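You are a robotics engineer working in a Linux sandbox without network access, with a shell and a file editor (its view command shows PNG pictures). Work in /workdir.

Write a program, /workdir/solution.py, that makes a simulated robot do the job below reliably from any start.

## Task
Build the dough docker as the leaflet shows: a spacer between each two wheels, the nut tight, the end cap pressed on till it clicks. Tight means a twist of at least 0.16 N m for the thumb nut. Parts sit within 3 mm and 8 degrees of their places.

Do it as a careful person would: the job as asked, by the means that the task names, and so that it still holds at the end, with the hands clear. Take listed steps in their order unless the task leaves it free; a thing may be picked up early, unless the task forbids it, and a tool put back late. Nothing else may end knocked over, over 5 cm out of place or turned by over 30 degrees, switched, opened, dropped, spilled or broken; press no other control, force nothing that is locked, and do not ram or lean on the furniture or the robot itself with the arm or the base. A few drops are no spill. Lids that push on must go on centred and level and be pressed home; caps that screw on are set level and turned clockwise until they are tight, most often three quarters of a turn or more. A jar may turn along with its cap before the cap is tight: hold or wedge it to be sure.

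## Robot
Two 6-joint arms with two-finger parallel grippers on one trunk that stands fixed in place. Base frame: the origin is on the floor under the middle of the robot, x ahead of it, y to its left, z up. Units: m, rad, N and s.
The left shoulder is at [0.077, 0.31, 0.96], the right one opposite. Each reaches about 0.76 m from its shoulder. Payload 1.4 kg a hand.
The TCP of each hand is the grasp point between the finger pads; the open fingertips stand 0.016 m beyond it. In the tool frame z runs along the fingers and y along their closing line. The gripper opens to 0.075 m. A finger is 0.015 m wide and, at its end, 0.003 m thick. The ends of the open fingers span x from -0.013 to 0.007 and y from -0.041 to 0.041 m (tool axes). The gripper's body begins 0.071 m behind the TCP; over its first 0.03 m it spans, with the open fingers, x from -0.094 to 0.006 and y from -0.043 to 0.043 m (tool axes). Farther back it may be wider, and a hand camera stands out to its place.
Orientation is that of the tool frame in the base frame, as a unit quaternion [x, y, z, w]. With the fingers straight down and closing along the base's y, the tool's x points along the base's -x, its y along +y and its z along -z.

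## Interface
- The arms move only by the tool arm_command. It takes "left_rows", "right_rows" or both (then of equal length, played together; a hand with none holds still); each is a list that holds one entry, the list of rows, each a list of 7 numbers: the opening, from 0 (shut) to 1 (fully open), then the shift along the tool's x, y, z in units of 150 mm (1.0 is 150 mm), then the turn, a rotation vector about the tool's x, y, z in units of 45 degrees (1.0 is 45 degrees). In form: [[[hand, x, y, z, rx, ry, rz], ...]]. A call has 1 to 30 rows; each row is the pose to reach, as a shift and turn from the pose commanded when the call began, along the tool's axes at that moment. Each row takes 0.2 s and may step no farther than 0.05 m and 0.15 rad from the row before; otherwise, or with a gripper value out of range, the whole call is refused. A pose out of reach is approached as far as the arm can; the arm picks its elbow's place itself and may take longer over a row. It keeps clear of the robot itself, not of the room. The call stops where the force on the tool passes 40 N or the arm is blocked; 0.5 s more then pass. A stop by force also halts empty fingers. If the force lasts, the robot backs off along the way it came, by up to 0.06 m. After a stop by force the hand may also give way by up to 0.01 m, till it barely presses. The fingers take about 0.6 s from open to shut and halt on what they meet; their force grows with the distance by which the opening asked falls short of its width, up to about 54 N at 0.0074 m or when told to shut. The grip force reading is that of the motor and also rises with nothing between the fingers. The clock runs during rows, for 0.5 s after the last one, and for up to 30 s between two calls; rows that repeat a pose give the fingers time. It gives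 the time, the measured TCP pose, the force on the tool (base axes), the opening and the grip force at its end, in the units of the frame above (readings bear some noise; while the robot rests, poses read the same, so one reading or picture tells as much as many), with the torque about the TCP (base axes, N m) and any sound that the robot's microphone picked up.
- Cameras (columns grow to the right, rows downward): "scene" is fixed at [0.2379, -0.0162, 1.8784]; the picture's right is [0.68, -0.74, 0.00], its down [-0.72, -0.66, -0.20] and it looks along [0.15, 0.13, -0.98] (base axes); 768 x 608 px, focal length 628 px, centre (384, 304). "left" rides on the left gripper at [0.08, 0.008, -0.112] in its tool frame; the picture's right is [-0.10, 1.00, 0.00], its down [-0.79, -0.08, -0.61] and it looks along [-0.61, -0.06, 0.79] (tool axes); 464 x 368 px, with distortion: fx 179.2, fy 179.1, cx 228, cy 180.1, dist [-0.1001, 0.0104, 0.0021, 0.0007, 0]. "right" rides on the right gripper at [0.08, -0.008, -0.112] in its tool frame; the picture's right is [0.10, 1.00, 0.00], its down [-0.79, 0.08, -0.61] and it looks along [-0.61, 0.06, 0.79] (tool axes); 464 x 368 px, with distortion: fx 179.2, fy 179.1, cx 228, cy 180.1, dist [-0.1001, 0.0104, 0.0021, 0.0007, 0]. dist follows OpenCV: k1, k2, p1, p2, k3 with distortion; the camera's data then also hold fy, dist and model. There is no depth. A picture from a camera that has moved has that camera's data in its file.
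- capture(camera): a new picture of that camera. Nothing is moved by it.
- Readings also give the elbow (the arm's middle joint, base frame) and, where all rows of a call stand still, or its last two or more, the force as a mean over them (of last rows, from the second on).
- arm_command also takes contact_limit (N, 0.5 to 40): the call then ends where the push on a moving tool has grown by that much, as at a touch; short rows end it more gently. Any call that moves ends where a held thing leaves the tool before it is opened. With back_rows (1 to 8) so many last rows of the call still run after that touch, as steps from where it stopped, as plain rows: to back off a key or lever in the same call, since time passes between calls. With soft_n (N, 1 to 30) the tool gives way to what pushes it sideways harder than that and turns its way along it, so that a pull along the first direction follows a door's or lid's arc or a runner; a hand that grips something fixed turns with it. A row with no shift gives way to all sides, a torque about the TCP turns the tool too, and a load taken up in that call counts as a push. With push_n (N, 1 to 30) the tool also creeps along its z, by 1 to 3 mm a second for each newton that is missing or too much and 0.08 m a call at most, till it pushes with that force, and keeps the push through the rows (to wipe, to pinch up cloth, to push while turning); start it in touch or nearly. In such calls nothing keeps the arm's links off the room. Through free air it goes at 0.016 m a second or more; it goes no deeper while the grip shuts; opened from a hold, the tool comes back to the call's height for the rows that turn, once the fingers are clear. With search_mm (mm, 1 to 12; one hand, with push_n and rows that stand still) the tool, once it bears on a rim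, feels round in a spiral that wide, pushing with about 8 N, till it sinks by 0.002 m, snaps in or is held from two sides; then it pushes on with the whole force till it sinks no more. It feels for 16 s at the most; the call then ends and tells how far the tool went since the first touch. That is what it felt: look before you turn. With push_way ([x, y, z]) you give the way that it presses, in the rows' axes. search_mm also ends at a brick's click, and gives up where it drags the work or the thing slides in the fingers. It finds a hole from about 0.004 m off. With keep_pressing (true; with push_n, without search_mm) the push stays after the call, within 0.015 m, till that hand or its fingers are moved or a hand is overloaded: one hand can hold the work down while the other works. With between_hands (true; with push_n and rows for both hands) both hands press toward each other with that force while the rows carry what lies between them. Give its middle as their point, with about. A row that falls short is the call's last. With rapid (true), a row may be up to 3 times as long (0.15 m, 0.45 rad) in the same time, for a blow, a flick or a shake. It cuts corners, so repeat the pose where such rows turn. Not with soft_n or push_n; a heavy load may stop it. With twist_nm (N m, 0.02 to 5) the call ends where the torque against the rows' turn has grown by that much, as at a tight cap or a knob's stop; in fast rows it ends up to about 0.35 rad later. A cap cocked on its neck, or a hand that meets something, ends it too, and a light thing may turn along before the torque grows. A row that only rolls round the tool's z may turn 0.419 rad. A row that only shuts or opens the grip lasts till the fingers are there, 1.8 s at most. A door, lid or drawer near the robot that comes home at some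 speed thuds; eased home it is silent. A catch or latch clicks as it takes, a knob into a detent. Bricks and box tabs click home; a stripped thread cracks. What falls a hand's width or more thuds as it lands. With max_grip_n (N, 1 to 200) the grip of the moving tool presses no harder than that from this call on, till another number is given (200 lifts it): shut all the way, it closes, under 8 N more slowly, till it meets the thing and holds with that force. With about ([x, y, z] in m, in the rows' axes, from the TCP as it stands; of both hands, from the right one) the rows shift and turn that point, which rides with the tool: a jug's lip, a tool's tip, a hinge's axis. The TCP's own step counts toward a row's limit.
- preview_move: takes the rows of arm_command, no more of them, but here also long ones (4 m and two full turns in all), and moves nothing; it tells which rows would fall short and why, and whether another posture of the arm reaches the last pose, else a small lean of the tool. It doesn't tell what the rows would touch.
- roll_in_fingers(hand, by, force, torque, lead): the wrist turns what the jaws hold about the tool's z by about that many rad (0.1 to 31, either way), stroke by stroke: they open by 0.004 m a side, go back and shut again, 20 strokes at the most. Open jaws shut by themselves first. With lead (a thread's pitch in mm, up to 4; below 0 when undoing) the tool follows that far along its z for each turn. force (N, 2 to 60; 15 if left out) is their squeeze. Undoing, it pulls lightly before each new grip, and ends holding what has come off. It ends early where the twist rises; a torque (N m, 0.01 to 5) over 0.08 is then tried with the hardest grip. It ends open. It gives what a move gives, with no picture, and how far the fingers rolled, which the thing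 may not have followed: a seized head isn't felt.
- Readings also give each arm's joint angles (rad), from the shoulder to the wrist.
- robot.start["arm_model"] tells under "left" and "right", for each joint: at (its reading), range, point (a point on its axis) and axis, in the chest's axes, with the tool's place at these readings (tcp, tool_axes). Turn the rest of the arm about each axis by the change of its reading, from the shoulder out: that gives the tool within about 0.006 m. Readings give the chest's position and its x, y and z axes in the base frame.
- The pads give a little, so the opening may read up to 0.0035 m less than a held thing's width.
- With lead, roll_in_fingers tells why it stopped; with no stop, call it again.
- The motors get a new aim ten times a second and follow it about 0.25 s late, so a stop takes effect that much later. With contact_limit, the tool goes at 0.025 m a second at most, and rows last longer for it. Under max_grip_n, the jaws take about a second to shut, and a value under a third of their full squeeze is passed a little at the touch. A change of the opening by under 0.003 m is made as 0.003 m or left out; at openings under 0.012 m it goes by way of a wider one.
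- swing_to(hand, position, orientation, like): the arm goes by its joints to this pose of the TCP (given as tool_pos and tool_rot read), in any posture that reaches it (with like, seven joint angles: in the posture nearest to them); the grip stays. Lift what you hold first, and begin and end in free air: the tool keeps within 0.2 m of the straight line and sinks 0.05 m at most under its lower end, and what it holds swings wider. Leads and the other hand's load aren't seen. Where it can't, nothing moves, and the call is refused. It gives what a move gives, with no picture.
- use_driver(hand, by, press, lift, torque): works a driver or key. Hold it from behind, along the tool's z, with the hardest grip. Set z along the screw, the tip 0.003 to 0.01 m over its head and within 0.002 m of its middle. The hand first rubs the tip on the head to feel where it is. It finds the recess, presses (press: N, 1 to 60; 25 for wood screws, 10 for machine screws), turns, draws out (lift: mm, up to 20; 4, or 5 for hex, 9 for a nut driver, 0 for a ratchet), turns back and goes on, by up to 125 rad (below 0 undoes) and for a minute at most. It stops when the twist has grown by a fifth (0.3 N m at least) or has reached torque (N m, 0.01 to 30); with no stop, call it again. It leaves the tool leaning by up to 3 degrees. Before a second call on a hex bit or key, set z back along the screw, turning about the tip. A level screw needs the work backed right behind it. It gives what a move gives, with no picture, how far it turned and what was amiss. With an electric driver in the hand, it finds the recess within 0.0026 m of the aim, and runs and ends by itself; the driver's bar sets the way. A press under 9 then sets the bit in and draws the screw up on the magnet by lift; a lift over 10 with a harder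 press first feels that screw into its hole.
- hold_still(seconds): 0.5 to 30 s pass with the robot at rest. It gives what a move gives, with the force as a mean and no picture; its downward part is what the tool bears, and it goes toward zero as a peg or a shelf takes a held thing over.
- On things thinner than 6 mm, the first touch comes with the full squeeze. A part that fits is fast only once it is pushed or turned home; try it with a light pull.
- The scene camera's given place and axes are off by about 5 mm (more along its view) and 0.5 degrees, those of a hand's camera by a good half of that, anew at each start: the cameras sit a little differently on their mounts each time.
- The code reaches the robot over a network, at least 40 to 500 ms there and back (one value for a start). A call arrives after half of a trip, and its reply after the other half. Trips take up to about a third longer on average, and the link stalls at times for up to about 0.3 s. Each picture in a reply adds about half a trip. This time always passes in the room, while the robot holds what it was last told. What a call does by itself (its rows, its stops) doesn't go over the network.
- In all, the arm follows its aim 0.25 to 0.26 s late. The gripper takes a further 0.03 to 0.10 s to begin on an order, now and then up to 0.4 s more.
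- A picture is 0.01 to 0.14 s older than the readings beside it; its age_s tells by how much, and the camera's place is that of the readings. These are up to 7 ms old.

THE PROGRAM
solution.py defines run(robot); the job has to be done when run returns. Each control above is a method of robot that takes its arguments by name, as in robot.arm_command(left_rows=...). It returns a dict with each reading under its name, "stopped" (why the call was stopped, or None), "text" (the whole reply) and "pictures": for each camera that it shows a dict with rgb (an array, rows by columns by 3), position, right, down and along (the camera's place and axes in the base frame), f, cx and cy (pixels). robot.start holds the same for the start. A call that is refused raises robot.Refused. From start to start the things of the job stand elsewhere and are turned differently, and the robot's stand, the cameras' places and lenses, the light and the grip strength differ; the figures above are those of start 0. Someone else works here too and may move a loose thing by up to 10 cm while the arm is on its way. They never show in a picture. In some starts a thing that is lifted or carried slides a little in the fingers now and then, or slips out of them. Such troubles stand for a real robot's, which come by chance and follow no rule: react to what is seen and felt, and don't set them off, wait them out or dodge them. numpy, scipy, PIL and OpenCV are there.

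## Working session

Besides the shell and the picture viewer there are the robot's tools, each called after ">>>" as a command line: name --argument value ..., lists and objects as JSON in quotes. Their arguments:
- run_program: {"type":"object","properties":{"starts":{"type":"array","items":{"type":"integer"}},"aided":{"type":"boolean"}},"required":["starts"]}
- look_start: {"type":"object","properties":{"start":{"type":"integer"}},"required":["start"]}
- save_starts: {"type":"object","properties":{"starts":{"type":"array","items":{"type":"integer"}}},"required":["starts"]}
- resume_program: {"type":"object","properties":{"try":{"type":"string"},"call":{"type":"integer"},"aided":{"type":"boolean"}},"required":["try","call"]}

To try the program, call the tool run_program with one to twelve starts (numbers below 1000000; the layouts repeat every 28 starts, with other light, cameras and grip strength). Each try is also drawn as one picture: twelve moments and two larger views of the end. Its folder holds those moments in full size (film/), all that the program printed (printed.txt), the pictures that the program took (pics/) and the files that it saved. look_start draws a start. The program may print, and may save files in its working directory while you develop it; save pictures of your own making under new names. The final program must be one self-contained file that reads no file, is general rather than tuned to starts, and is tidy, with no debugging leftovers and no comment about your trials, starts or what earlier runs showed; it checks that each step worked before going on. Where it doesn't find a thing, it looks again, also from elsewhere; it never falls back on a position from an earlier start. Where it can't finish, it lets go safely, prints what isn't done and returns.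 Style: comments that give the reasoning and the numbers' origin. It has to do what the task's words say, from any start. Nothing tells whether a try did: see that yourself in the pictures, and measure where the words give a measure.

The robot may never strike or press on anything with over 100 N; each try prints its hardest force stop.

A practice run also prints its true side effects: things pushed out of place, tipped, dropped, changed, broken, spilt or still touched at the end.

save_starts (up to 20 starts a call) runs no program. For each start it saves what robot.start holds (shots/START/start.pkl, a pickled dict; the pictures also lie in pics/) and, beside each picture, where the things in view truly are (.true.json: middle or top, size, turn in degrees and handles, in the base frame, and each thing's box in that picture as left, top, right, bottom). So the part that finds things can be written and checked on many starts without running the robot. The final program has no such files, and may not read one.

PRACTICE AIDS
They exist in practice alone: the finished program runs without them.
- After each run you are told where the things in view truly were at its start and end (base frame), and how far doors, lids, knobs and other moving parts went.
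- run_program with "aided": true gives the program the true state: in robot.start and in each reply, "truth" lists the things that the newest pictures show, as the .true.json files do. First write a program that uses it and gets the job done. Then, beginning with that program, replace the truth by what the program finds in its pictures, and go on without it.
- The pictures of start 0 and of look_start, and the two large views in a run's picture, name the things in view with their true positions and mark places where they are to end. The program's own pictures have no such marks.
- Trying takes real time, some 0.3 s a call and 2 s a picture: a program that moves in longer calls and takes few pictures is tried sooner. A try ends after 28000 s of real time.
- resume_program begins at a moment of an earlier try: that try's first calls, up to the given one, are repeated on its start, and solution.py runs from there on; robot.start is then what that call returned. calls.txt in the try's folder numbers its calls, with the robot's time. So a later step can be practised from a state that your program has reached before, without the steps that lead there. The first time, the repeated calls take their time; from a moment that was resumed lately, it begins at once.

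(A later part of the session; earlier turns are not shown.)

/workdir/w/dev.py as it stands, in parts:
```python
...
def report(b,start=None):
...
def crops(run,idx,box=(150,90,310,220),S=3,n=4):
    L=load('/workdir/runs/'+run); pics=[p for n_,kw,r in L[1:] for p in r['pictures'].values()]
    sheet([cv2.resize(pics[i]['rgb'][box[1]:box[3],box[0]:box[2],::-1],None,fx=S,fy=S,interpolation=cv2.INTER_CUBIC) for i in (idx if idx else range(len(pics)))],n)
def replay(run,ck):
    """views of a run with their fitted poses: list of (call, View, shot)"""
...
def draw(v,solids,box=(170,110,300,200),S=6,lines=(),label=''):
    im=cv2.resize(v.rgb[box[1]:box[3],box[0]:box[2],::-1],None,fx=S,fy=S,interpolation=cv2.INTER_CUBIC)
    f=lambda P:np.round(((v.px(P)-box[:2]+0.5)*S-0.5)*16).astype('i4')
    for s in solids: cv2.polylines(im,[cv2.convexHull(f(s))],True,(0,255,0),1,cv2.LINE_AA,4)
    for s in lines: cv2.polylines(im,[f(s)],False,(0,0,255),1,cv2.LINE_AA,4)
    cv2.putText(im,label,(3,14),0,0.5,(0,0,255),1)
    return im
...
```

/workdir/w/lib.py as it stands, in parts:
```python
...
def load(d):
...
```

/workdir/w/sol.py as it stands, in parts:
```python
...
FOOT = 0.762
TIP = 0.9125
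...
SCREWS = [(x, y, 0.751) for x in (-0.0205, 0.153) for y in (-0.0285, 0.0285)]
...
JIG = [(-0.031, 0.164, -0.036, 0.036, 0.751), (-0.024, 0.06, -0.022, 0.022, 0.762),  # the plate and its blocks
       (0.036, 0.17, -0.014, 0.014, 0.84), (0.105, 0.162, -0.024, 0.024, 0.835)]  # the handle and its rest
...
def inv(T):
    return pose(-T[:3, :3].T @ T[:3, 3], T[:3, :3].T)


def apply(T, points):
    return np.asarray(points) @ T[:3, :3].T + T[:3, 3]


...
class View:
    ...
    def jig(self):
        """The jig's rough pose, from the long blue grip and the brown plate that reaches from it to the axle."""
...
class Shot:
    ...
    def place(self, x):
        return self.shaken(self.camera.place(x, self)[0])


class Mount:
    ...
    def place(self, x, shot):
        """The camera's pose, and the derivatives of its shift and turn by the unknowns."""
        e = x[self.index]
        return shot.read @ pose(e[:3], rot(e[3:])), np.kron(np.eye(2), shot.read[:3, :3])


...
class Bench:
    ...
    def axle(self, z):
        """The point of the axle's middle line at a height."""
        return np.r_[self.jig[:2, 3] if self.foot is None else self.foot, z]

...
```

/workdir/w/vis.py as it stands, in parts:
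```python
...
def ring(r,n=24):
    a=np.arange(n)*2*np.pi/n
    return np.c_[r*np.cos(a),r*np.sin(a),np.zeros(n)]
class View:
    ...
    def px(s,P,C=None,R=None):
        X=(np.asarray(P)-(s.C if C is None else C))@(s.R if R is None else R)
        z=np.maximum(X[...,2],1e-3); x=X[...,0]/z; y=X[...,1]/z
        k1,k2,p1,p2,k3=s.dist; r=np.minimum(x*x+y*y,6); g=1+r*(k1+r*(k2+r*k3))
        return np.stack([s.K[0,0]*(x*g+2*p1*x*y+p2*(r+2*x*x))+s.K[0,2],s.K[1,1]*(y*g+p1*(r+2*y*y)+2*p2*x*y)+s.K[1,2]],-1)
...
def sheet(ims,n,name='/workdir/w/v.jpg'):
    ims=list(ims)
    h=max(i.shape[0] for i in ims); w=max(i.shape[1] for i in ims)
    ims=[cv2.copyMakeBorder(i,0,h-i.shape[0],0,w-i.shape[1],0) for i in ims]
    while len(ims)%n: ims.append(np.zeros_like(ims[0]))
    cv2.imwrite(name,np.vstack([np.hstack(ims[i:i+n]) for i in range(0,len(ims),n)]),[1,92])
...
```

```bash
cd /workdir/w; cat > t40.py <<'E'
from dev import *
import sys
run=sys.argv[1]; s=int(run.split('start')[1])
j,out=replay(run,run+'_s0'); b=j.bench
report(b,s%28)
print('foot',b.foot)
for t in json.load(open('/workdir/shots/%d/pics/000_scene.true.json'%(s%28))) if os.path.exists('/workdir/shots/%d/pics/000_scene.true.json'%(s%28)) else []: pass
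print(os.listdir('/workdir/shots/%d'%(s%28)), os.listdir('/workdir/shots/%d/pics'%(s%28)))
L=load('/workdir/runs/'+run)
ims=[]
sc=[p for n,k,r in L[:31] for c,p in r['pictures'].items() if c=='scene']
shots=[s for s in b.fit.shots if s.camera is b.overhead]
for p,sh in zip(sc,shots):
    v=View(p,sh.place(b.fit.x)); c=v.px(b.axle(0.76)).astype(int)
    box=np.array([c[0]-80,c[1]-90,c[0]+60,c[1]+50])
    ims.append(draw(v,[apply(b.jig,s)+ring(0.003) for s in SCREWS]+[apply(b.jig,box_) for box_ in [sol.box(*JIG[0][:4],0.75,0.751)]],box,5,lines=[np.array([b.axle(FOOT),b.axle(TIP)])]))
sheet(ims,2)
E
python t40.py 025_start2; cat vis.py | head -40
```

```text
left off [-0.21 -0.03  0.1   3.1   0.95  4.42] sag [0.   0.03 0.13 0.21 0.49 0.  ] dir [-0.15  0.    0.    0.02 -0.2  -0.04] bt [ 6.8   6.16 -0.55] br [ 0.37 -0.6   0.05] mt [ 0.16 -0.98 -0.38] mr [-0.13  0.14  0.03]
right off [ 0.13 -0.1  -0.05 -0.26 -2.17  0.2 ] sag [0.   0.05 0.03 0.29 0.6  0.  ] dir [-0.07 -0.01 -0.03 -0.01  0.02 -0.  ] bt [-0.11 -1.16 -3.14] br [-0.01 -0.64  0.03] mt [-0.3  -2.89  1.97] mr [ 0.06 -0.15 -0.  ]
parts {'bush': 2, 'wheel': 7, 'spacer': 6, 'nut': 1, 'cap': 1} unknowns 135
jig [465.9   55.46] 0.5150556052527789 [array([-20.44, -28.24, 752.13]), array([-20.41,  28.18, 751.94]), None, array([152.83,  28.44, 751.01])]
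truth-est mean [ 3.79 -6.59 -0.18] sd [1.53 1.24 0.2 ]
foot [0.46 0.06]
['start.pkl', 'pics'] ['000_scene.png', '000_left.json', '000_left.png', '000_scene.json', '000_scene.true.json', '000_right.true.json', '000_right.png', '000_left.true.json', '000_right.json']
from lib import *
TABLE=0.740
UP=np.array([0,0,1.])
SIZE={'bush':(0.0095,0.008),'spacer':(0.0125,0.008),'wheel':(0.0168,0.009),'nut':(0.015,0.012),'cap':(0.007,0.012)}
BORE=0.0046
PIN_REACH=0.029
def ramp(x,a,b): return np.clip((x-a)/(b-a),0,1)
def ring(r,n=24):
    a=np.arange(n)*2*np.pi/n
    return np.c_[r*np.cos(a),r*np.sin(a),np.zeros(n)]
class View:
    def __init__(s,pic):
        s.rgb=pic['rgb']; s.h,s.w=s.rgb.shape[:2]
        s.K=np.array([[pic['f'],0,pic['cx']],[0,pic.get('fy',pic['f']),pic['cy']],[0,0,1.]])
        s.dist=np.array(pic.get('dist',np.zeros(5)),float)
        s.C=np.array(pic['position'],float); s.R=Ro.from_matrix(np.c_[pic['right'],pic['down'],pic['along']]).as_matrix()
        s.C0,s.R0=s.C,s.R
        f=np.log(cv2.GaussianBlur(s.rgb.astype('f4'),(0,0),0.6)+8)
        u=f[...,2]-f[...,1]; v=f[...,0]-f[...,1]; l=f[...,1]
        wood=(u<-0.07)&(u>-0.4)&(v>-0.12)&(v<0.16)&(l>4.6)
        yy,xx=np.mgrid[0:s.h:4,0:s.w:4]
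        P=s.hit(np.c_[xx.ravel(),yy.ravel()],TABLE)
        near=(np.hypot(P[:,0]-0.48,P[:,1]-0.1)<0.38).reshape(xx.shape)&wood[::4,::4]
        us,vs=u[::4,::4][near],v[::4,::4][near]
        if len(us)<20: u0,v0=-0.19,0.02
        else:
            u0=np.percentile(us,30)
            for _ in range(4):
                m=abs(us-u0)<0.05; u0,v0=np.median(us[m]),np.median(vs[m])
        s.u0,s.v0=u0,v0
        du,dv=u-u0,v-v0
        wood=((abs(du)<0.07)&(abs(dv)<0.06)).astype('f4')
        l0=np.median(l[wood>0]) if wood.any() else l.mean()
        wood*=l>l0-0.8
        sm=lambda a:cv2.blur(cv2.blur(a,(31,31)),(31,31))
        dl=l-(sm(l*wood)+0.02*l0)/(sm(wood)+0.02)
        s.du,s.dv,s.dl,s.wood=du,dv,dl,wood
        grey=ramp(abs(dv+0.06),0.2,0.13)
        s.alpha={'spacer':ramp(du,0.05,0.65)*ramp(dv,-0.08,-0.16),
                 'bush':ramp(-du,0.04,0.42)*ramp(dv+0.35*du,0.16,0.08),
```

View /workdir/w/v.jpg

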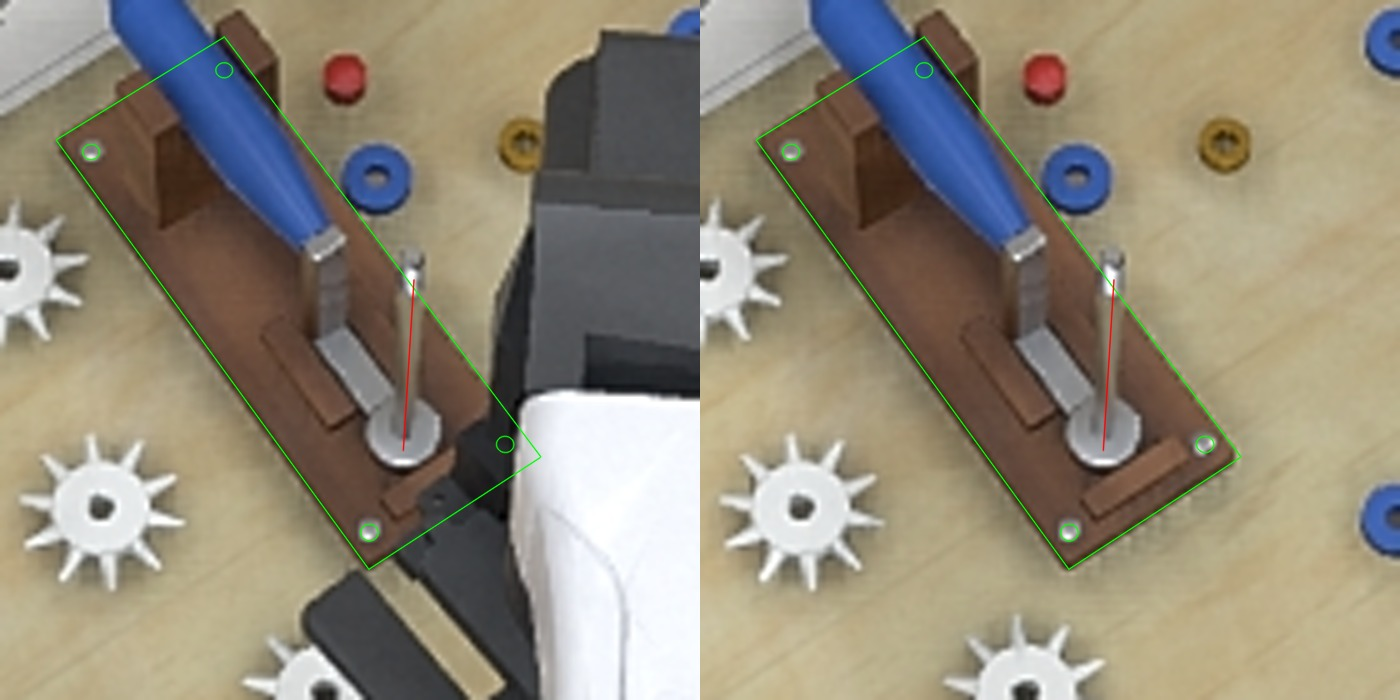

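```bash
cd /workdir/w; cat > t41.py <<'E'
from dev import *
import sys
run=sys.argv[1]; s=int(run.split('start')[1])
j,out=replay(run,run+'_s0'); b=j.bench
ims=[]
for i,c,p,sh in out:
    v=View(p,sh.place(b.fit.x)); P=np.r_[b.jig[:2,3],TIP-0.02]
    d=np.linalg.norm(b.axle(TIP)-v.T[:3,3]); 
    cc=v.px(P).astype(int); 
    box=np.array([cc[0]-35,cc[1]-35,cc[0]+35,cc[1]+55]); 
    if box.min()<0 or box[2]>464 or box[3]>368: print(i,c,'out',d); continue
    im=draw(v,[np.r_[ring(.004)+np.r_[b.jig[:2,3],FOOT],ring(.004)+np.r_[b.jig[:2,3],TIP]]],box,5,lines=[np.array([b.axle(FOOT),b.axle(TIP)])],label='%d %s %.3f'%(i,c,d))
    ims.append(im)
sheet(ims,5)
E
python t41.py 025_start2; python - <<'E'
import cv2,glob
fs=sorted(glob.glob('/workdir/runs/025_start2/pics/*scene*.png')); print(fs)
ims=[cv2.resize(cv2.imread(f)[230:390,330:470],None,fx=3,fy=3,interpolation=cv2.INTER_CUBIC) for f in fs]
import numpy as np
while len(ims)%4: ims.append(ims[0]*0)
cv2.imwrite('/workdir/w/v2.jpg',np.vstack([np.hstack(ims[i:i+4]) for i in range(0,len(ims),4)]))
E
```

```text
24 right out 0.25882574140398446
['/workdir/runs/025_start2/pics/000_scene.png', '/workdir/runs/025_start2/pics/006_scene.png', '/workdir/runs/025_start2/pics/118_scene.png', '/workdir/runs/025_start2/pics/146_scene.png', '/workdir/runs/025_start2/pics/192_scene.png', '/workdir/runs/025_start2/pics/196_scene.png', '/workdir/runs/025_start2/pics/228_scene.png', '/workdir/runs/025_start2/pics/249_scene.png']
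```

View /workdir/w/v.jpg

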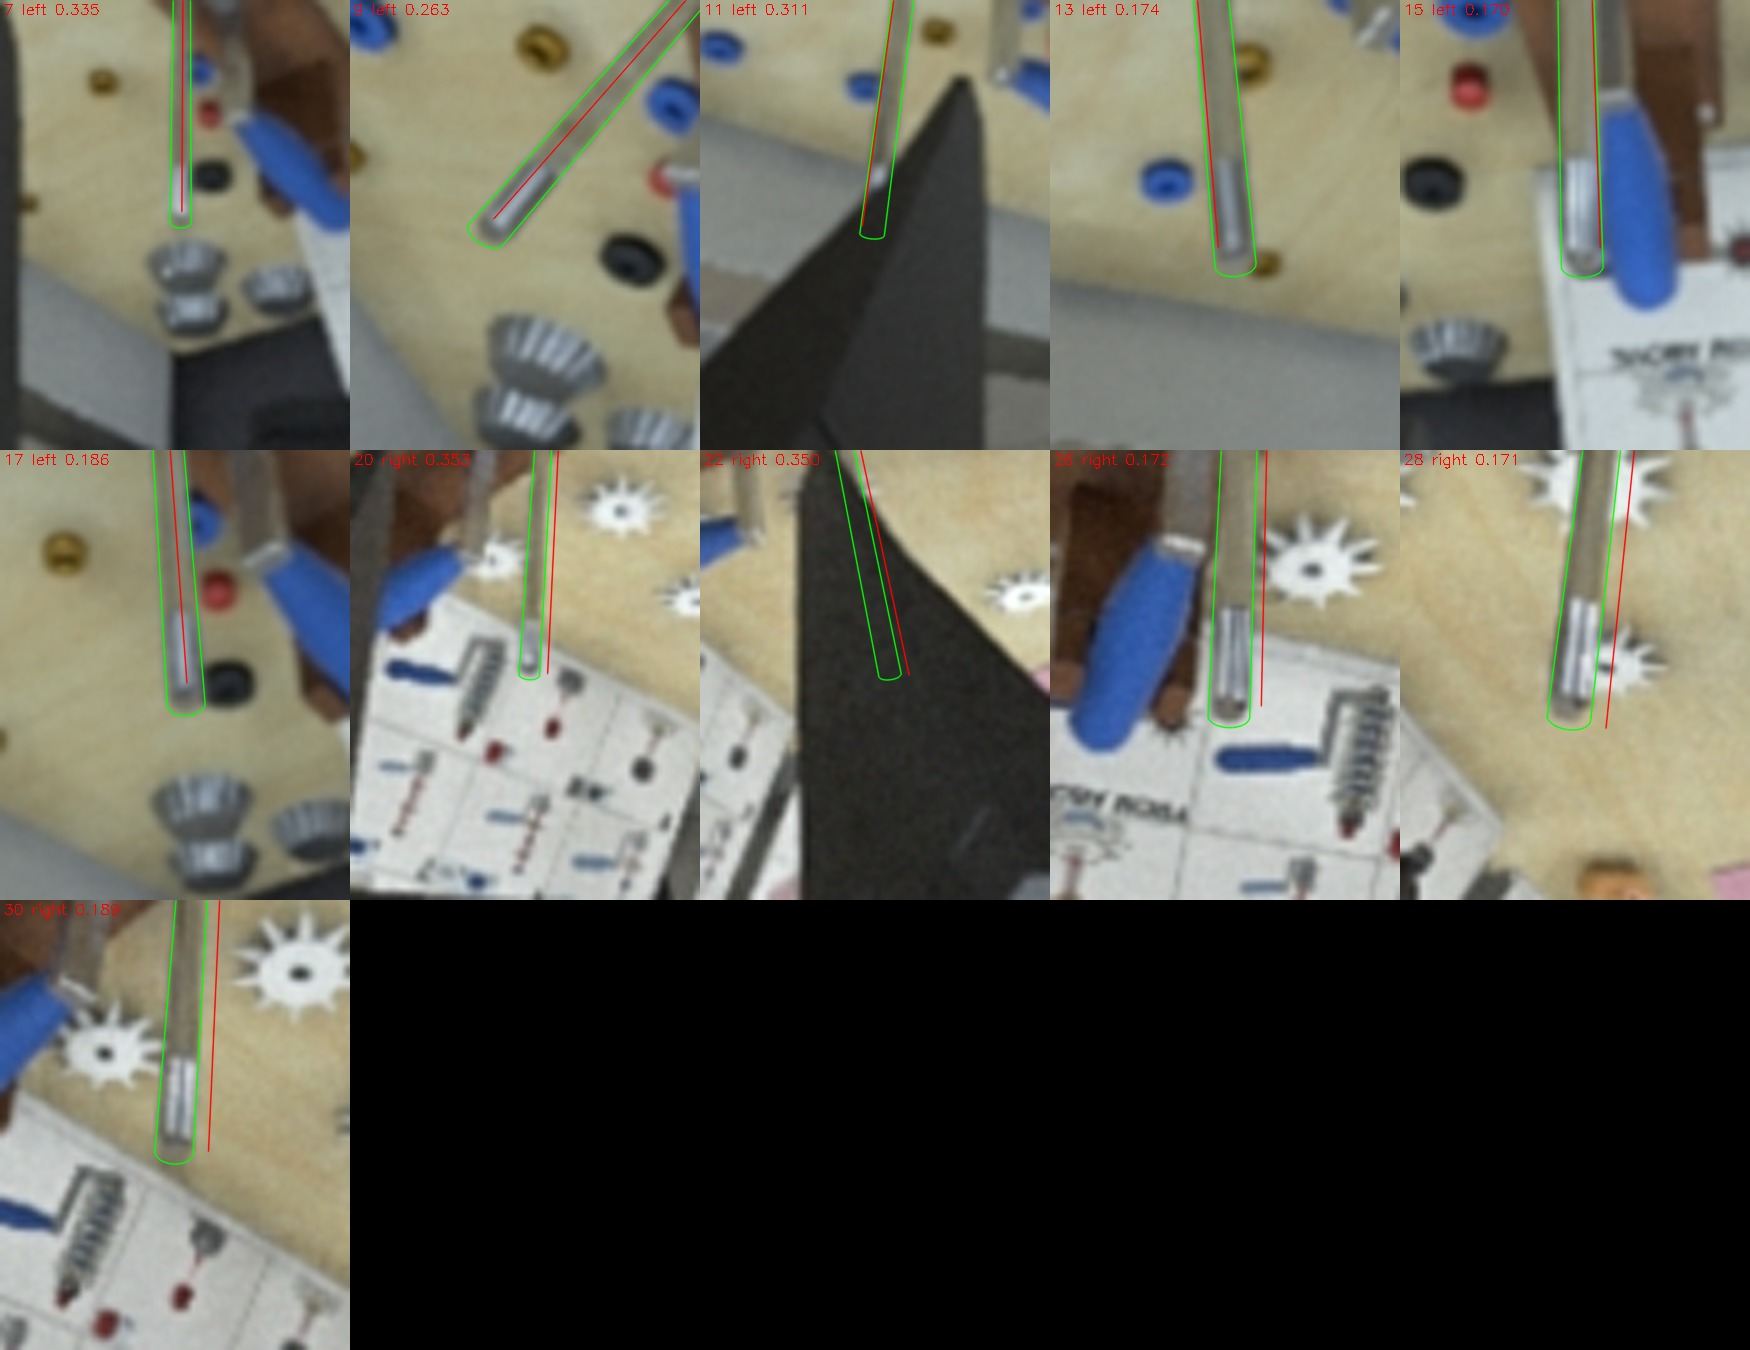

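View /workdir/w/v2.jpg

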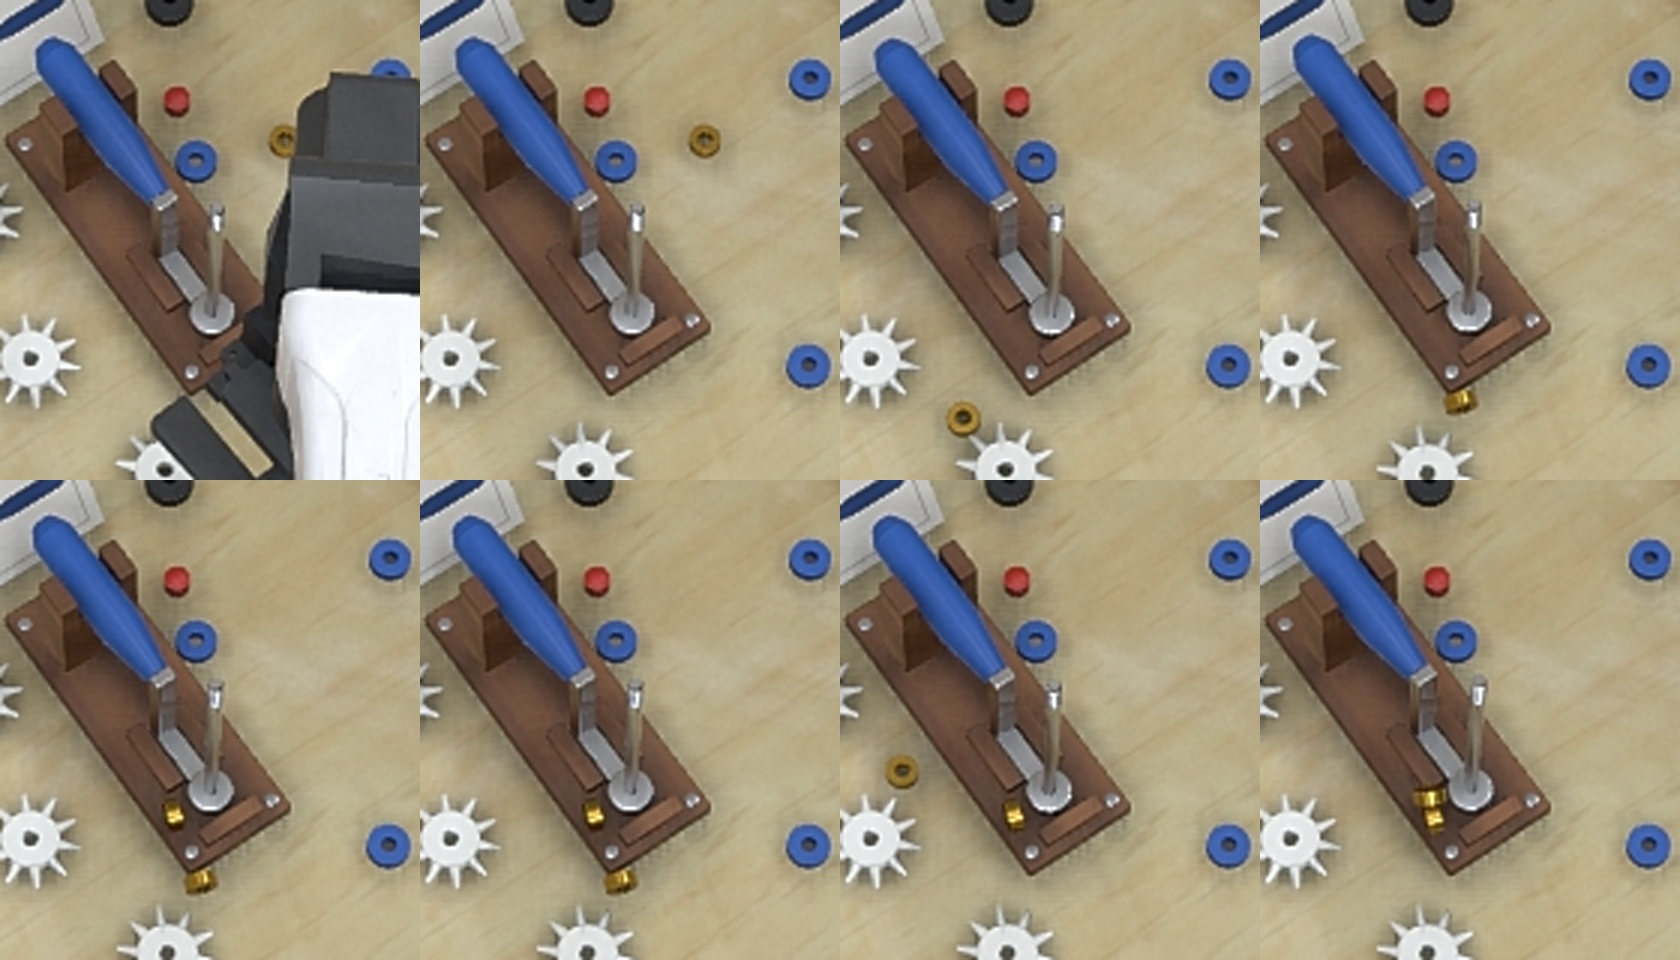

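```bash
cd /workdir/w; cat > t42.py <<'E'
from dev import *
import sys,glob
for run in sorted(os.listdir('/workdir/runs')):
    if not run.startswith(sys.argv[1]): continue
    o=[];jg=[]
    for n in range(18):
        f='/workdir/w/ck/%s_s%d.pkl'%(run,n)
        if os.path.exists(f):
            b=pickle.load(open(f,'rb'))[0].bench
            o.append(apply(inv(b.jig),b.axle(0))[:2]*1000); jg.append(b.jig[:2,3]*1000)
    o=np.array(o); jg=np.array(jg)
    print(run,'screws',sum(m is not None for m in b.screws),'jig drift',jg[-1]-jg[0]); print('  x',np.round(o[:,0],1)); print('  y',np.round(o[:,1],1))
E
python t42.py 025
```

```text
025_start10 screws 3 jig drift [-0.48  0.96]
  x [ 0.1 -0.4 -0.8 -0.7 -0.6 -0.4 -0.7 -0.1 -0.2 -0.1 -1.2 -0.8 -1.2  0.6 -0.4 -0.1  0.7 -0.7]
  y [ 0.   0.3  0.4 -0.8 -0.1 -0.7  0.2 -0.5  0.3 -0.9  0.3 -0.7  0.4  0.5 -0.2  0.4 -0.6 -1.4]
025_start12 screws 3 jig drift [-1.83  1.73]
  x [-5.5 -0.6 -0.8  0.9  1.   2.5  2.   1.8  1.6  1.7  1.   1.6  1.   0.2  0.   0.3  0.6 -2. ]
  y [ 5.1 -0.1  0.3  0.4  0.5  0.6  0.4  0.5  0.6  0.2 -0.1  0.  -0.2  0.  -0.1 -0.2 -0.3 -0.8]
025_start16 screws 3 jig drift [-2.69  0.98]
  x [-7.4  0.4  0.4  0.6  0.7  0.4  0.9  1.   0.8  0.7  0.9  0.5  1.5  0.3  0.4 -0.   0.3  2.5]
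  y [ 3.8 -0.7 -0.7 -0.6 -0.6 -1.2 -0.3 -0.1  0.2 -1.  -0.5 -0.6 -0.5 -1.1 -0.9 -0.2 -0.8 -0.9]
025_start2 screws 3 jig drift [0. 0.]
  x [-5.8]
  y [4.4]
025_start3 screws 3 jig drift [0.8  1.61]
  x [ 0.8  0.5  0.  -0.3 -0.4 -0.5 -0.3 -0.2 -0.3 -0.5 -0.1 -0.3 -0.2 -0.2 -0.6 -0.6  0.2 -1. ]
  y [-0.2 -0.  -0.3 -0.5 -0.  -0.2  0.3 -0.1  0.   0.2 -0.6 -0.3 -0.9 -1.  -1.1 -1.3 -0.7 -0.8]
025_start5 screws 3 jig drift [1.1  1.28]
  x [-0.9 -0.5 -0.5 -0.2 -0.1  0.3  0.4  0.7  0.6  0.8  0.1  0.2  0.5  0.6  0.   0.2  0.4  2.8]
  y [-0.5 -0.8 -0.4 -0.2  1.2 -0.1 -0.1 -0.3 -0.3 -0.1  0.7 -0.5  0.7 -0.7 -0.1 -0.2 -0.2 -0.1]
025_start6 screws 3 jig drift [-2.73  1.26]
  x [ 0.   0.   0.3  0.3  0.8  0.6  0.8  1.   1.4  1.   1.6  1.4  1.1  1.7  1.   1.1  1.  -0.1]
  y [-0.5 -0.4 -0.5 -0.7 -0.2 -1.3 -0.8 -1.  -0.6 -0.9 -0.8 -0.8 -0.8 -0.5 -0.9 -0.6 -0.6 -1.3]
025_start7 screws 3 jig drift [-0.77  0.24]
  x [-4.1  1.   1.   2.4  3.3  3.3  3.7  4.1  4.7  5.   5.   4.9  4.9  5.7  5.4  5.4  5.6  3.7]
  y [-2.7 -0.2 -0.7 -0.  -0.1 -0.   0.2 -0.2 -0.1 -0.6 -0.4 -0.3 -0.1  0.7  0.2  0.4  0.7 -1. ]
025_start8 screws 3 jig drift [-1.1   1.39]
  x [0.2 0.6 0.6 1.3 1.8 2.1 1.2 1.3 0.9 1.6 1.6 1.4 1.1 1.4 1.  1.5 1.6 2.9]
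  y [ 0.1 -0.1  0.  -0.3  0.4  0.8  0.9  0.4  1.1  0.3  0.7  0.5  0.3  0.1  0.4  0.3 -0.4 -0.3]
025_start9 screws 3 jig drift [-0.19  0.36]
  x [ 2.6  2.1  1.8  2.4  2.3  2.6  2.6  1.9  1.4  1.1  0.5  0.2 -0.1 -0.5 -0.7 -0.5 -0.8  0.3]
  y [-1.8 -0.2 -0.  -0.1 -0.3 -0.5 -0.8 -0.5 -0.6 -0.6 -0.9 -0.9 -0.9 -1.1 -1.1 -1.  -0.7 -0.1]
```

```bash
cd /workdir/w; grep -l '^lost' ../runs/*/log.txt ../runs/*/printed.txt; cat > t43.py <<'E'
import sys,re,os,numpy as np
np.set_printoptions(precision=1,suppress=True,linewidth=220)
for run in sorted(os.listdir('/workdir/runs')):
    if not run.startswith(sys.argv[1]) or run=='025_start2': continue
    D={}
    for l in open(f'/workdir/runs/{run}/log.txt'):
        n=list(map(float,re.findall(r'-?\d+\.?\d*(?:e-?\d+)?',l)))
        if l.startswith('---'): w=l.split(); key=(w[2][0],'wheel' if w[1]=='wheel' else 'other'); k=0
        elif l.startswith('hover'): off=n[3:6]
        elif l.startswith('peck'):
            k+=1
            if n[4]<5: D.setdefault(key,[]).append((n[0]+off[0],n[0]+n[2],n[1]+off[1],n[1]+n[3],k,n[4]))
    for key,v in D.items():
        v=np.array(v); print(run,key,'\n  from x',v[:,0],'\n  to   x',v[:,1],'\n  from y',v[:,2],'\n  to   y',v[:,3],'\n  z',v[:,5],'n',v[:,4])
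E
python t43.py 025
```

```text
025_start10 ('l', 'other') 
  from x [-3.3 -1.9] 
  to   x [-1.   0.1] 
  from y [0.7 0.2] 
  to   y [-0.7 -0.4] 
  z [3.8 3.2] n [1. 3.]
025_start10 ('l', 'wheel') 
  from x [-1.6 -4.1 -1.2 -3.4 -4.  -0.3 -1.2] 
  to   x [-0.1 -1.  -2.3 -0.8  1.2  0.4 -0.9] 
  from y [-0.4  0.7 -0.5  0.  -0.4 -0.3 -1.2] 
  to   y [-1.5 -0.7 -0.9 -0.7 -1.8 -0.7 -0.5] 
  z [1.1 0.3 2.7 0.3 4.  2.2 0.8] n [1. 1. 2. 1. 4. 6. 1.]
025_start10 ('r', 'other') 
  from x [-2.3 -3.4 -3.8 -2.1 -4.7 -4.6 -4.2 -4.2] 
  to   x [-2.  -1.7 -3.3 -3.2 -3.8 -2.8 -3.1 -3.6] 
  from y [-0.8 -0.9  0.5  0.3  0.6  0.   0.6 -0.4] 
  to   y [-0.9 -0.5 -1.  -0.1  0.3 -0.  -0.5 -0.4] 
  z [ 0.9  1.5  3.5  0.8  0.  -0.5  1.9  1. ] n [1. 1. 2. 1. 1. 2. 1. 1.]
025_start12 ('l', 'other') 
  from x [-1.4 -3.2 -4.7] 
  to   x [ 0.4 -1.8 -1.6] 
  from y [0.5 0.6 0.7] 
  to   y [-0.  -0.1 -0.2] 
  z [0.7 0.4 3.4] n [3. 1. 1.]
025_start12 ('l', 'wheel') 
  from x [-0.9 -1.4 -1.6 -3.9 -2.8 -4.8 -4.2] 
  to   x [-1.3 -1.7 -0.8 -1.5 -1.9 -2.  -0.7] 
  from y [ 0.   0.1 -0.1 -0.2  0.7  0.5  0.1] 
  to   y [-0.3  0.2 -0.5 -0.6 -1.   0.6  0.3] 
  z [ 1.7 -1.5  2.4  1.   2.4  2.9  2.1] n [1. 1. 1. 1. 1. 1. 2.]
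025_start12 ('r', 'other') 
  from x [-3.9 -4.6 -4.4 -3.1 -5.5 -4.4 -5.1] 
  to   x [-2.  -4.7 -3.9 -4.5 -3.2 -4.3 -4.9] 
  from y [-0.   0.8  0.7  0.4  0.2  0.6  1. ] 
  to   y [-1.1 -0.3 -0.1  0.2  0.5  0.   0.4] 
  z [4.5 2.5 1.  1.8 2.6 1.5 2.9] n [1. 9. 1. 1. 1. 1. 1.]
025_start16 ('l', 'other') 
  from x [ 0.3 -1.8] 
  to   x [ 1.4 -0.6] 
  from y [-0.3  0.4] 
  to   y [-1.2 -0.8] 
  z [1.1 1.8] n [5. 1.]
025_start16 ('l', 'wheel') 
  from x [-1.8 -1.8 -3.6 -2.7 -3.  -4.5 -3.6] 
  to   x [-1.2 -1.6 -0.6 -1.5 -1.8 -1.5 -0.7] 
  from y [-0.5 -0.8 -0.8 -0.6 -0.2 -0.1 -0.5] 
  to   y [-0.7 -0.6 -0.3 -0.2 -0.8 -1.1 -0.8] 
  z [ 0.2  0.8  1.8 -0.4  1.5  1.   1.8] n [1. 1. 1. 1. 1. 1. 1.]
025_start16 ('r', 'other') 
  from x [-4.4 -2.1 -2.8 -3.7 -3.2 -4.  -3.3 -4.2] 
  to   x [-4.8 -2.5 -2.5 -3.5 -2.4 -2.3 -2.3 -4. ] 
  from y [ 0.3  0.1  0.4 -0.5 -0.2 -0.2  0.8  0.8] 
  to   y [-1.  -0.5 -0.4 -0.7 -0.5 -0.9  0.3  1.3] 
  z [ 3.3 -1.4  1.5  1.2  1.7  0.2  2.4  0.4] n [7. 4. 2. 1. 2. 2. 3. 1.]
025_start3 ('l', 'other') 
  from x [-3.1 -3.4 -5.3 -5.1 -4.8 -6.7 -4.3 -6.4 -5.9 -7.5] 
  to   x [-1.  -0.5 -1.2 -0.6 -1.7 -1.7 -1.4 -2.1 -1.9 -1.9] 
  from y [ 0.7 -0.3  0.1  0.   0.  -0.7  0.6  0.6  0.5  0. ] 
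  to   y [-0.4 -1.2 -0.7 -1.1 -0.5 -1.  -0.5 -0.3 -0.9 -0.8] 
  z [ 0.1  1.   1.6  0.9  0.3  3.5  0.6 -0.1  2.8  2.7] n [1. 1. 1. 1. 1. 1. 2. 1. 1. 1.]
025_start3 ('l', 'wheel') 
  from x [-2.1 -4.3 -3.2 -6.2 -5.4 -6.8 -5. ] 
  to   x [-1.3 -0.4 -1.9 -2.1 -1.1 -1.8 -1.1] 
  from y [-0.4  0.4 -0.3 -0.4 -0.1 -0.5 -0.2] 
  to   y [-0.4 -0.8 -0.9 -0.6 -0.6 -0.6 -0.8] 
  z [ 0.7  1.2  2.8 -0.4  1.6  1.8  1.4] n [1. 1. 1. 1. 1. 2. 2.]
025_start5 ('r', 'other') 
  from x [-2.8 -2.8 -4.  -2.  -2.8 -3.2 -4.3 -5.1 -2.3 -4.3] 
  to   x [-1.  -2.1 -1.9 -2.  -1.7 -2.8 -3.4 -2.3 -2.7 -3.2] 
  from y [ 0.5  0.1 -0.6 -0.   0.1 -0.1  0.7  0.5 -0.3  0.4] 
  to   y [-0.4 -0.4 -0.5  0.5  0.   0.1  1.   0.   0.4 -0.2] 
  z [-0.4  0.9  0.4  0.   1.5  0.6  2.9  3.6  4.3  0.1] n [1. 1. 1. 5. 3. 1. 1. 1. 1. 1.]
025_start5 ('r', 'wheel') 
  from x [-2.7 -3.9 -4.5 -1.9] 
  to   x [-2.1 -4.1 -3.  -2.8] 
  from y [-0.   0.3  0.1  0.5] 
  to   y [-0.9  0.2  0.7 -0. ] 
  z [1.1 2.8 4.1 1.4] n [1. 1. 1. 4.]
025_start5 ('l', 'wheel') 
  from x [-2.  -2.3 -2.4] 
  to   x [ 0.4 -0.2  0.9] 
  from y [ 0.3  0.7 -0. ] 
  to   y [ 0.   0.1 -0.2] 
  z [2.7 3.8 1.4] n [3. 1. 1.]
025_start6 ('l', 'other') 
  from x [-2.  -2.9 -6.4] 
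  to   x [-2.  -2.6 -3.5] 
  from y [ 0.4 -0.5 -0.7] 
  to   y [-0.7 -1.4 -1.3] 
  z [1.  0.1 2.3] n [1. 1. 1.]
025_start6 ('l', 'wheel') 
  from x [-2.1 -3.9 -3.6 -4.1 -3.6 -4.2 -6.2] 
  to   x [-3.6 -4.2 -3.4 -4.  -4.9 -3.4 -5.3] 
  from y [ 0.1  0.1 -0.7  0.3 -0.6  0.  -0.3] 
  to   y [ 0.2  0.7  0.4 -0.1 -0.4 -0.8 -0.2] 
  z [ 0.4  1.5  2.1  1.   0.4  1.6 -0.3] n [1. 1. 1. 1. 1. 1. 1.]
025_start6 ('r', 'other') 
  from x [-2.5 -2.4 -2.2 -1.4 -5.4 -3.2 -2.3] 
  to   x [-0.2 -1.3 -0.9 -2.9 -3.6 -1.3 -0.7] 
  from y [ 0.5 -0.4  0.5  0.5 -0.5  0.6  0.5] 
  to   y [-1.  -1.2 -0.9 -0.5  0.5 -0.1  0.8] 
  z [-1.5 -3.6 -1.6 -0.7  0.9  0.2  0.1] n [1. 1. 2. 1. 1. 3. 1.]
025_start7 ('r', 'other') 
  from x [-3.7 -3.5 -1.5 -3.4 -4.3 -4.8 -2.3 -5.2 -4.3 -5.5] 
  to   x [-1.4 -1.9 -2.  -1.9 -2.6 -2.1 -3.1 -2.3 -1.9 -1.4] 
  from y [-0.1  0.1  0.6  0.1 -0.1 -0.8 -0.3 -0.1 -0.6 -0.7] 
  to   y [-1.  -1.3 -1.2 -1.1 -1.  -0.9 -0.6 -0.9 -0.6 -0.8] 
  z [ 1.2  4.7 -0.4  0.4  2.1  1.1 -0.4  1.5  2.2  1.3] n [1. 2. 1. 1. 1. 1. 3. 1. 1. 1.]
025_start7 ('l', 'wheel') 
  from x [-0.  -0.7 -1.3 -1.6 -3.7 -2.9 -3.5] 
  to   x [ 0.9 -0.7  0.  -3.  -1.6 -2.2 -3.1] 
  from y [0.2 0.6 0.6 1.9 0.7 1.2 0.8] 
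  to   y [-0.4  0.5  0.5  1.4  1.1  1.7  1.5] 
  z [ 1.6  1.1  3.8  0.3  3.1 -0.1  3.6] n [4. 2. 5. 9. 1. 1. 1.]
025_start8 ('r', 'other') 
  from x [-3.5 -1.2 -3.4 -2.  -3.6 -3.1 -2.5 -3.3 -2.2 -3.5] 
  to   x [-2.  -3.4 -2.9 -2.6 -2.4 -3.2 -2.  -3.  -2.4 -2.5] 
  from y [ 0.5 -0.1  0.1 -0.1  0.3  0.2 -0.1  0.9  0.5  0.9] 
  to   y [-0.5  0.2  0.4  0.6  0.8  0.   0.5  0.7  0.9  0.9] 
  z [-0.9 -1.1  2.8  1.2  2.4  0.5  2.4  0.5  3.7  1.4] n [1. 1. 2. 2. 1. 1. 5. 1. 1. 1.]
025_start8 ('l', 'wheel') 
  from x [-1.8 -2.2 -2.7 -2.  -4.3 -3.2 -4. ] 
  to   x [-0.5 -1.2 -0.6 -2.2 -2.  -1.  -0.9] 
  from y [ 0.7  0.3  0.3  0.5 -0.  -0.4  0.5] 
  to   y [-0.7 -0.2 -1.5 -0.9 -1.2 -0.1  0.3] 
  z [-0.7  0.3  0.3  0.3  2.9  1.9  3.8] n [1. 2. 1. 1. 1. 1. 2.]
025_start9 ('l', 'other') 
  from x [-2.8 -3.6 -4.3 -4.  -5.5 -5.1 -5.2 -5.4] 
  to   x [-3.7 -2.6 -2.6 -5.5 -2.9 -4.3 -3.5 -4.1] 
  from y [-0.3 -0.6 -0.3 -0.2 -0.9  0.4  0.1  0.7] 
  to   y [-1.5 -1.6 -0.7 -0.2 -0.4 -0.7 -0.1  0.7] 
  z [ 0.6  0.7  0.9 -0.1  3.4  4.5  4.8  4.2] n [1. 1. 1. 1. 1. 1. 1. 2.]
025_start9 ('l', 'wheel') 
  from x [-3.6 -3.  -4.1 -5.  -6.2 -6.1 -5.5] 
  to   x [-2.5 -1.7 -2.9 -1.8 -3.1 -1.9 -1.7] 
  from y [ 0.2 -0.   0.5 -0.8  0.6 -0.3  0.7] 
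  to   y [-0.1 -0.7  0.2 -0.1  0.2  0.1 -0.1] 
  z [1.7 2.3 2.1 2.4 3.8 4.7 1.8] n [1. 1. 1. 1. 1. 3. 5.]
025_start9 ('r', 'other') 
  from x [-2.9 -4. ] 
  to   x [-1.  -1.9] 
  from y [-0.9  0. ] 
  to   y [-0.7 -0.4] 
  z [-0.1  1.4] n [1. 1.]
```

```bash
cd /workdir/w; cat > t44.py <<'E'
import sys,re,os,numpy as np
for run in sorted(os.listdir('/workdir/runs')):
    if not run.startswith(sys.argv[1]) or run=='025_start2': continue
    seq=[];S=[]
    for l in open(f'/workdir/runs/{run}/log.txt'):
        n=list(map(float,re.findall(r'-?\d+\.?\d*(?:e-?\d+)?',l)))
        if l.startswith('---'): w=l.split(); seq=[]; S.append([w[1][0]+w[2][0]+' p%d'%n[4],seq])
        elif l.startswith('grasp off'): S[-1][0]+=' g(%.0f %.0f %.0f)'%tuple(n[:3])
        elif l.startswith('hover'): off=n[3:6]
        elif l.startswith('peck'):
            seq.append('%s(%.1f>%.1f,%.1f>%.1f)'%('OK' if n[4]<5 else '',n[0]+off[0],n[0]+n[2],n[1]+off[1],n[1]+n[3]))
    print(run)
    for k,s in S:
        if len(s)>=3: print(' ',k,' '.join(s))
E
python t44.py 025
```

```text
025_start10
  wl p35 g(3 0 2) (-4.4>0.3,-0.0>-1.9) (-3.3>0.5,1.0>-1.7) (-3.3>1.8,0.5>-1.8) OK(-4.0>1.2,-0.4>-1.8)
  wl p35 g(3 -1 1) (-3.4>-0.2,-0.4>-1.2) (-2.9>-0.2,0.2>-1.0) (-1.7>4.8,-0.5>-2.6) (-2.0>3.0,0.0>-2.0) (-1.1>1.5,-0.0>-0.9) OK(-0.3>0.4,-0.3>-0.7)
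  bl p47 g(1 -0 1) (-2.9>1.6,-0.0>-1.8) (-2.0>2.6,-0.9>-2.1) OK(-1.9>0.1,0.2>-0.4)
025_start12
  bl p35 g(-0 -0 1) (-3.3>3.3,-0.0>-1.0) (-1.9>4.2,-0.4>-1.0) OK(-1.4>0.4,0.5>-0.0)
  sr p35 g(2 1 1) (-1.9>-1.1,-0.6>0.9) (-3.1>2.0,0.1>-0.6) (-2.0>3.6,-0.6>0.5) (-2.4>3.0,0.8>-0.2) (-0.3>5.5,0.0>0.4) (-1.6>3.1,-0.0>-0.6) (-4.3>-2.4,0.4>0.6) (-0.5>3.4,0.6>-0.3) OK(-4.6>-4.7,0.8>-0.3)
025_start16
  bl p35 g(-0 0 0) (-2.9>3.9,0.1>-1.2) (-2.9>3.5,0.1>-1.3) (-1.0>4.7,0.1>-0.9) (-0.5>3.3,-0.3>-1.8) OK(0.3>1.4,-0.3>-1.2)
  sr p35 g(5 0 1) (-2.6>2.1,0.6>0.1) (-1.7>0.5,0.0>-1.1) (-2.1>3.0,-0.6>-1.6) (-0.4>4.6,0.6>-0.1) (-0.4>3.7,0.1>-0.7) (-0.7>3.8,0.5>0.2) OK(-4.4>-4.8,0.3>-1.0)
  sr p35 g(-3 0 -0) (-4.1>-0.1,0.0>-0.0) (-3.0>0.4,-0.7>0.1) (-3.1>2.2,0.5>0.5) OK(-2.1>-2.5,0.1>-0.5)
  nr p40 g(2 -1 -1) (-4.1>-1.9,-0.5>-1.1) (-3.0>-1.0,-0.4>-0.6) OK(-3.3>-2.3,0.8>0.3)
025_start3
  sl p10 g(1 -0 -0) (-6.2>-4.9,-0.6>-1.3) (-6.5>-5.3,-0.5>-1.0) (-6.7>-5.2,-0.3>-0.5) (-4.1>-2.2,-0.4>-1.5) (-3.5>-3.0,-0.3>-0.7) (-5.0>-2.9,-0.6>-1.1) (-8.5>-7.4,0.5>-1.2) (-3.1>-2.8,-0.5>-1.4) (-6.2>-6.3,2.1>-0.6) (-7.5>-7.0,-1.4>-2.4)
025_start5
  wl p35 g(4 -1 1) (-3.4>2.1,0.5>-2.0) (-1.5>4.5,-0.7>-0.9) (-1.7>2.9,0.2>-1.6) (-1.0>2.0,-0.2>-1.6) (-0.2>4.8,-0.2>-1.6) (-0.0>6.2,-0.5>-1.2) (-4.4>-0.0,0.0>-1.1) (-0.1>3.4,0.5>-0.5) (-3.6>-0.6,-0.5>-1.7) (-0.5>6.0,-0.3>-1.8)
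  wl p35 g(1 1 2) (-2.3>2.3,-0.5>-2.0) (-0.6>3.8,-0.6>-0.8) OK(-2.0>0.4,0.3>0.0)
  sr p35 g(0 -0 -0) (-3.5>0.8,-0.1>1.7) (-4.5>1.1,-0.3>-0.3) (-2.1>0.9,0.6>0.6) (-1.7>1.4,-0.6>-0.3) OK(-2.0>-2.0,-0.0>0.5)
  sr p35 g(0 -1 -0) (-2.9>-0.6,0.1>0.6) (-4.3>0.4,-0.3>0.7) OK(-2.8>-1.7,0.1>0.0)
  wl p35 g(2 2 1) (-1.7>2.4,0.9>-2.0) (-1.5>4.4,0.1>-1.5) (-1.5>4.2,-0.0>-1.6) (-1.5>4.1,-0.1>-0.4) (-1.0>3.7,0.3>-0.1) (0.2>6.0,0.2>-1.0) (-5.3>-0.1,0.4>-2.2) (1.2>4.0,-0.1>-0.7) (-4.0>0.1,0.3>-1.7) (-0.3>3.6,0.2>-1.4)
  wl p35 g(4 1 2) (-2.9>3.6,-0.5>-0.7) (-1.1>3.0,0.5>-1.5) (-2.6>1.9,0.4>0.5) (-0.3>3.0,0.3>0.1) (-0.7>3.3,0.1>-1.7) (-5.1>-0.5,0.6>-1.0) (-0.7>5.0,0.1>-0.5) (-0.5>5.6,-0.0>-1.6) (-4.1>1.1,-0.1>-0.7) (-4.7>-1.3,1.3>0.8)
  wr p25 g(3 0 2) (-3.7>-3.1,0.8>0.7) (-3.7>-1.6,-0.0>-0.1) (-3.3>-2.2,-0.6>-0.5) OK(-1.9>-2.8,0.5>-0.0)
025_start6
  nr p35 g(0 -1 1) (-4.0>-0.4,-0.1>0.4) (-3.0>-1.4,0.4>0.4) OK(-3.2>-1.3,0.6>-0.1)
025_start7
  wl p35 g(1 -1 2) (-2.3>-0.4,0.1>-0.2) (-2.7>1.3,0.6>-1.4) (-1.9>1.2,0.1>-1.7) OK(-0.0>0.9,0.2>-0.4)
  wl p35 g(4 -1 2) (-1.4>2.0,0.8>-1.1) (-1.0>1.9,0.4>-1.2) (-1.6>3.3,0.0>-1.6) (0.7>4.1,-0.5>-1.0) OK(-1.3>0.0,0.6>0.5)
  wl p35 g(3 -1 3) (-0.6>2.9,0.5>0.2) (-0.8>4.7,0.9>-1.8) (-1.2>3.2,0.9>-1.1) (0.8>2.3,-0.4>-0.8) (-0.2>4.6,0.2>-0.4) (1.6>3.7,-0.0>-0.2) (-3.0>1.0,-0.1>-0.0) (1.3>4.2,0.9>0.4) (-2.6>-0.2,-0.7>-0.9) (-0.1>5.5,0.4>0.0)
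  wl p35 g(4 -0 2) (-0.9>2.0,0.9>-0.7) (-0.1>1.9,-0.0>-1.3) (0.1>5.6,-0.3>-0.6) (-0.6>4.6,1.4>0.0) (1.8>5.3,0.5>-1.3) (-4.1>-0.4,-0.4>-0.5) (2.1>4.2,0.1>-1.2) (-3.6>0.5,-0.6>-1.0) OK(-1.6>-3.0,1.9>1.4)
  sr p35 g(1 1 1) (-5.0>-2.8,0.8>0.2) (-3.3>-0.9,-0.1>0.9) OK(-2.3>-3.1,-0.3>-0.6)
025_start8
  sr p35 g(-1 -1 -0) (-4.0>1.4,-0.1>0.7) (-4.9>0.6,-0.4>1.7) (-3.5>0.8,0.5>1.8) (-2.0>0.8,-0.5>2.5) OK(-2.5>-2.0,-0.1>0.5)
025_start9
  wl p35 g(0 -0 -0) (-5.6>-2.5,-0.2>-0.6) (-6.0>-1.7,-0.5>-0.6) OK(-6.1>-1.9,-0.3>0.1)
  wl p35 g(1 -0 -1) (-5.0>-1.9,-0.4>0.2) (-7.0>-3.1,-0.2>-0.2) (-5.0>-1.7,-0.7>-0.4) (-4.6>-1.8,0.2>-0.1) OK(-5.5>-1.7,0.7>-0.1)
```

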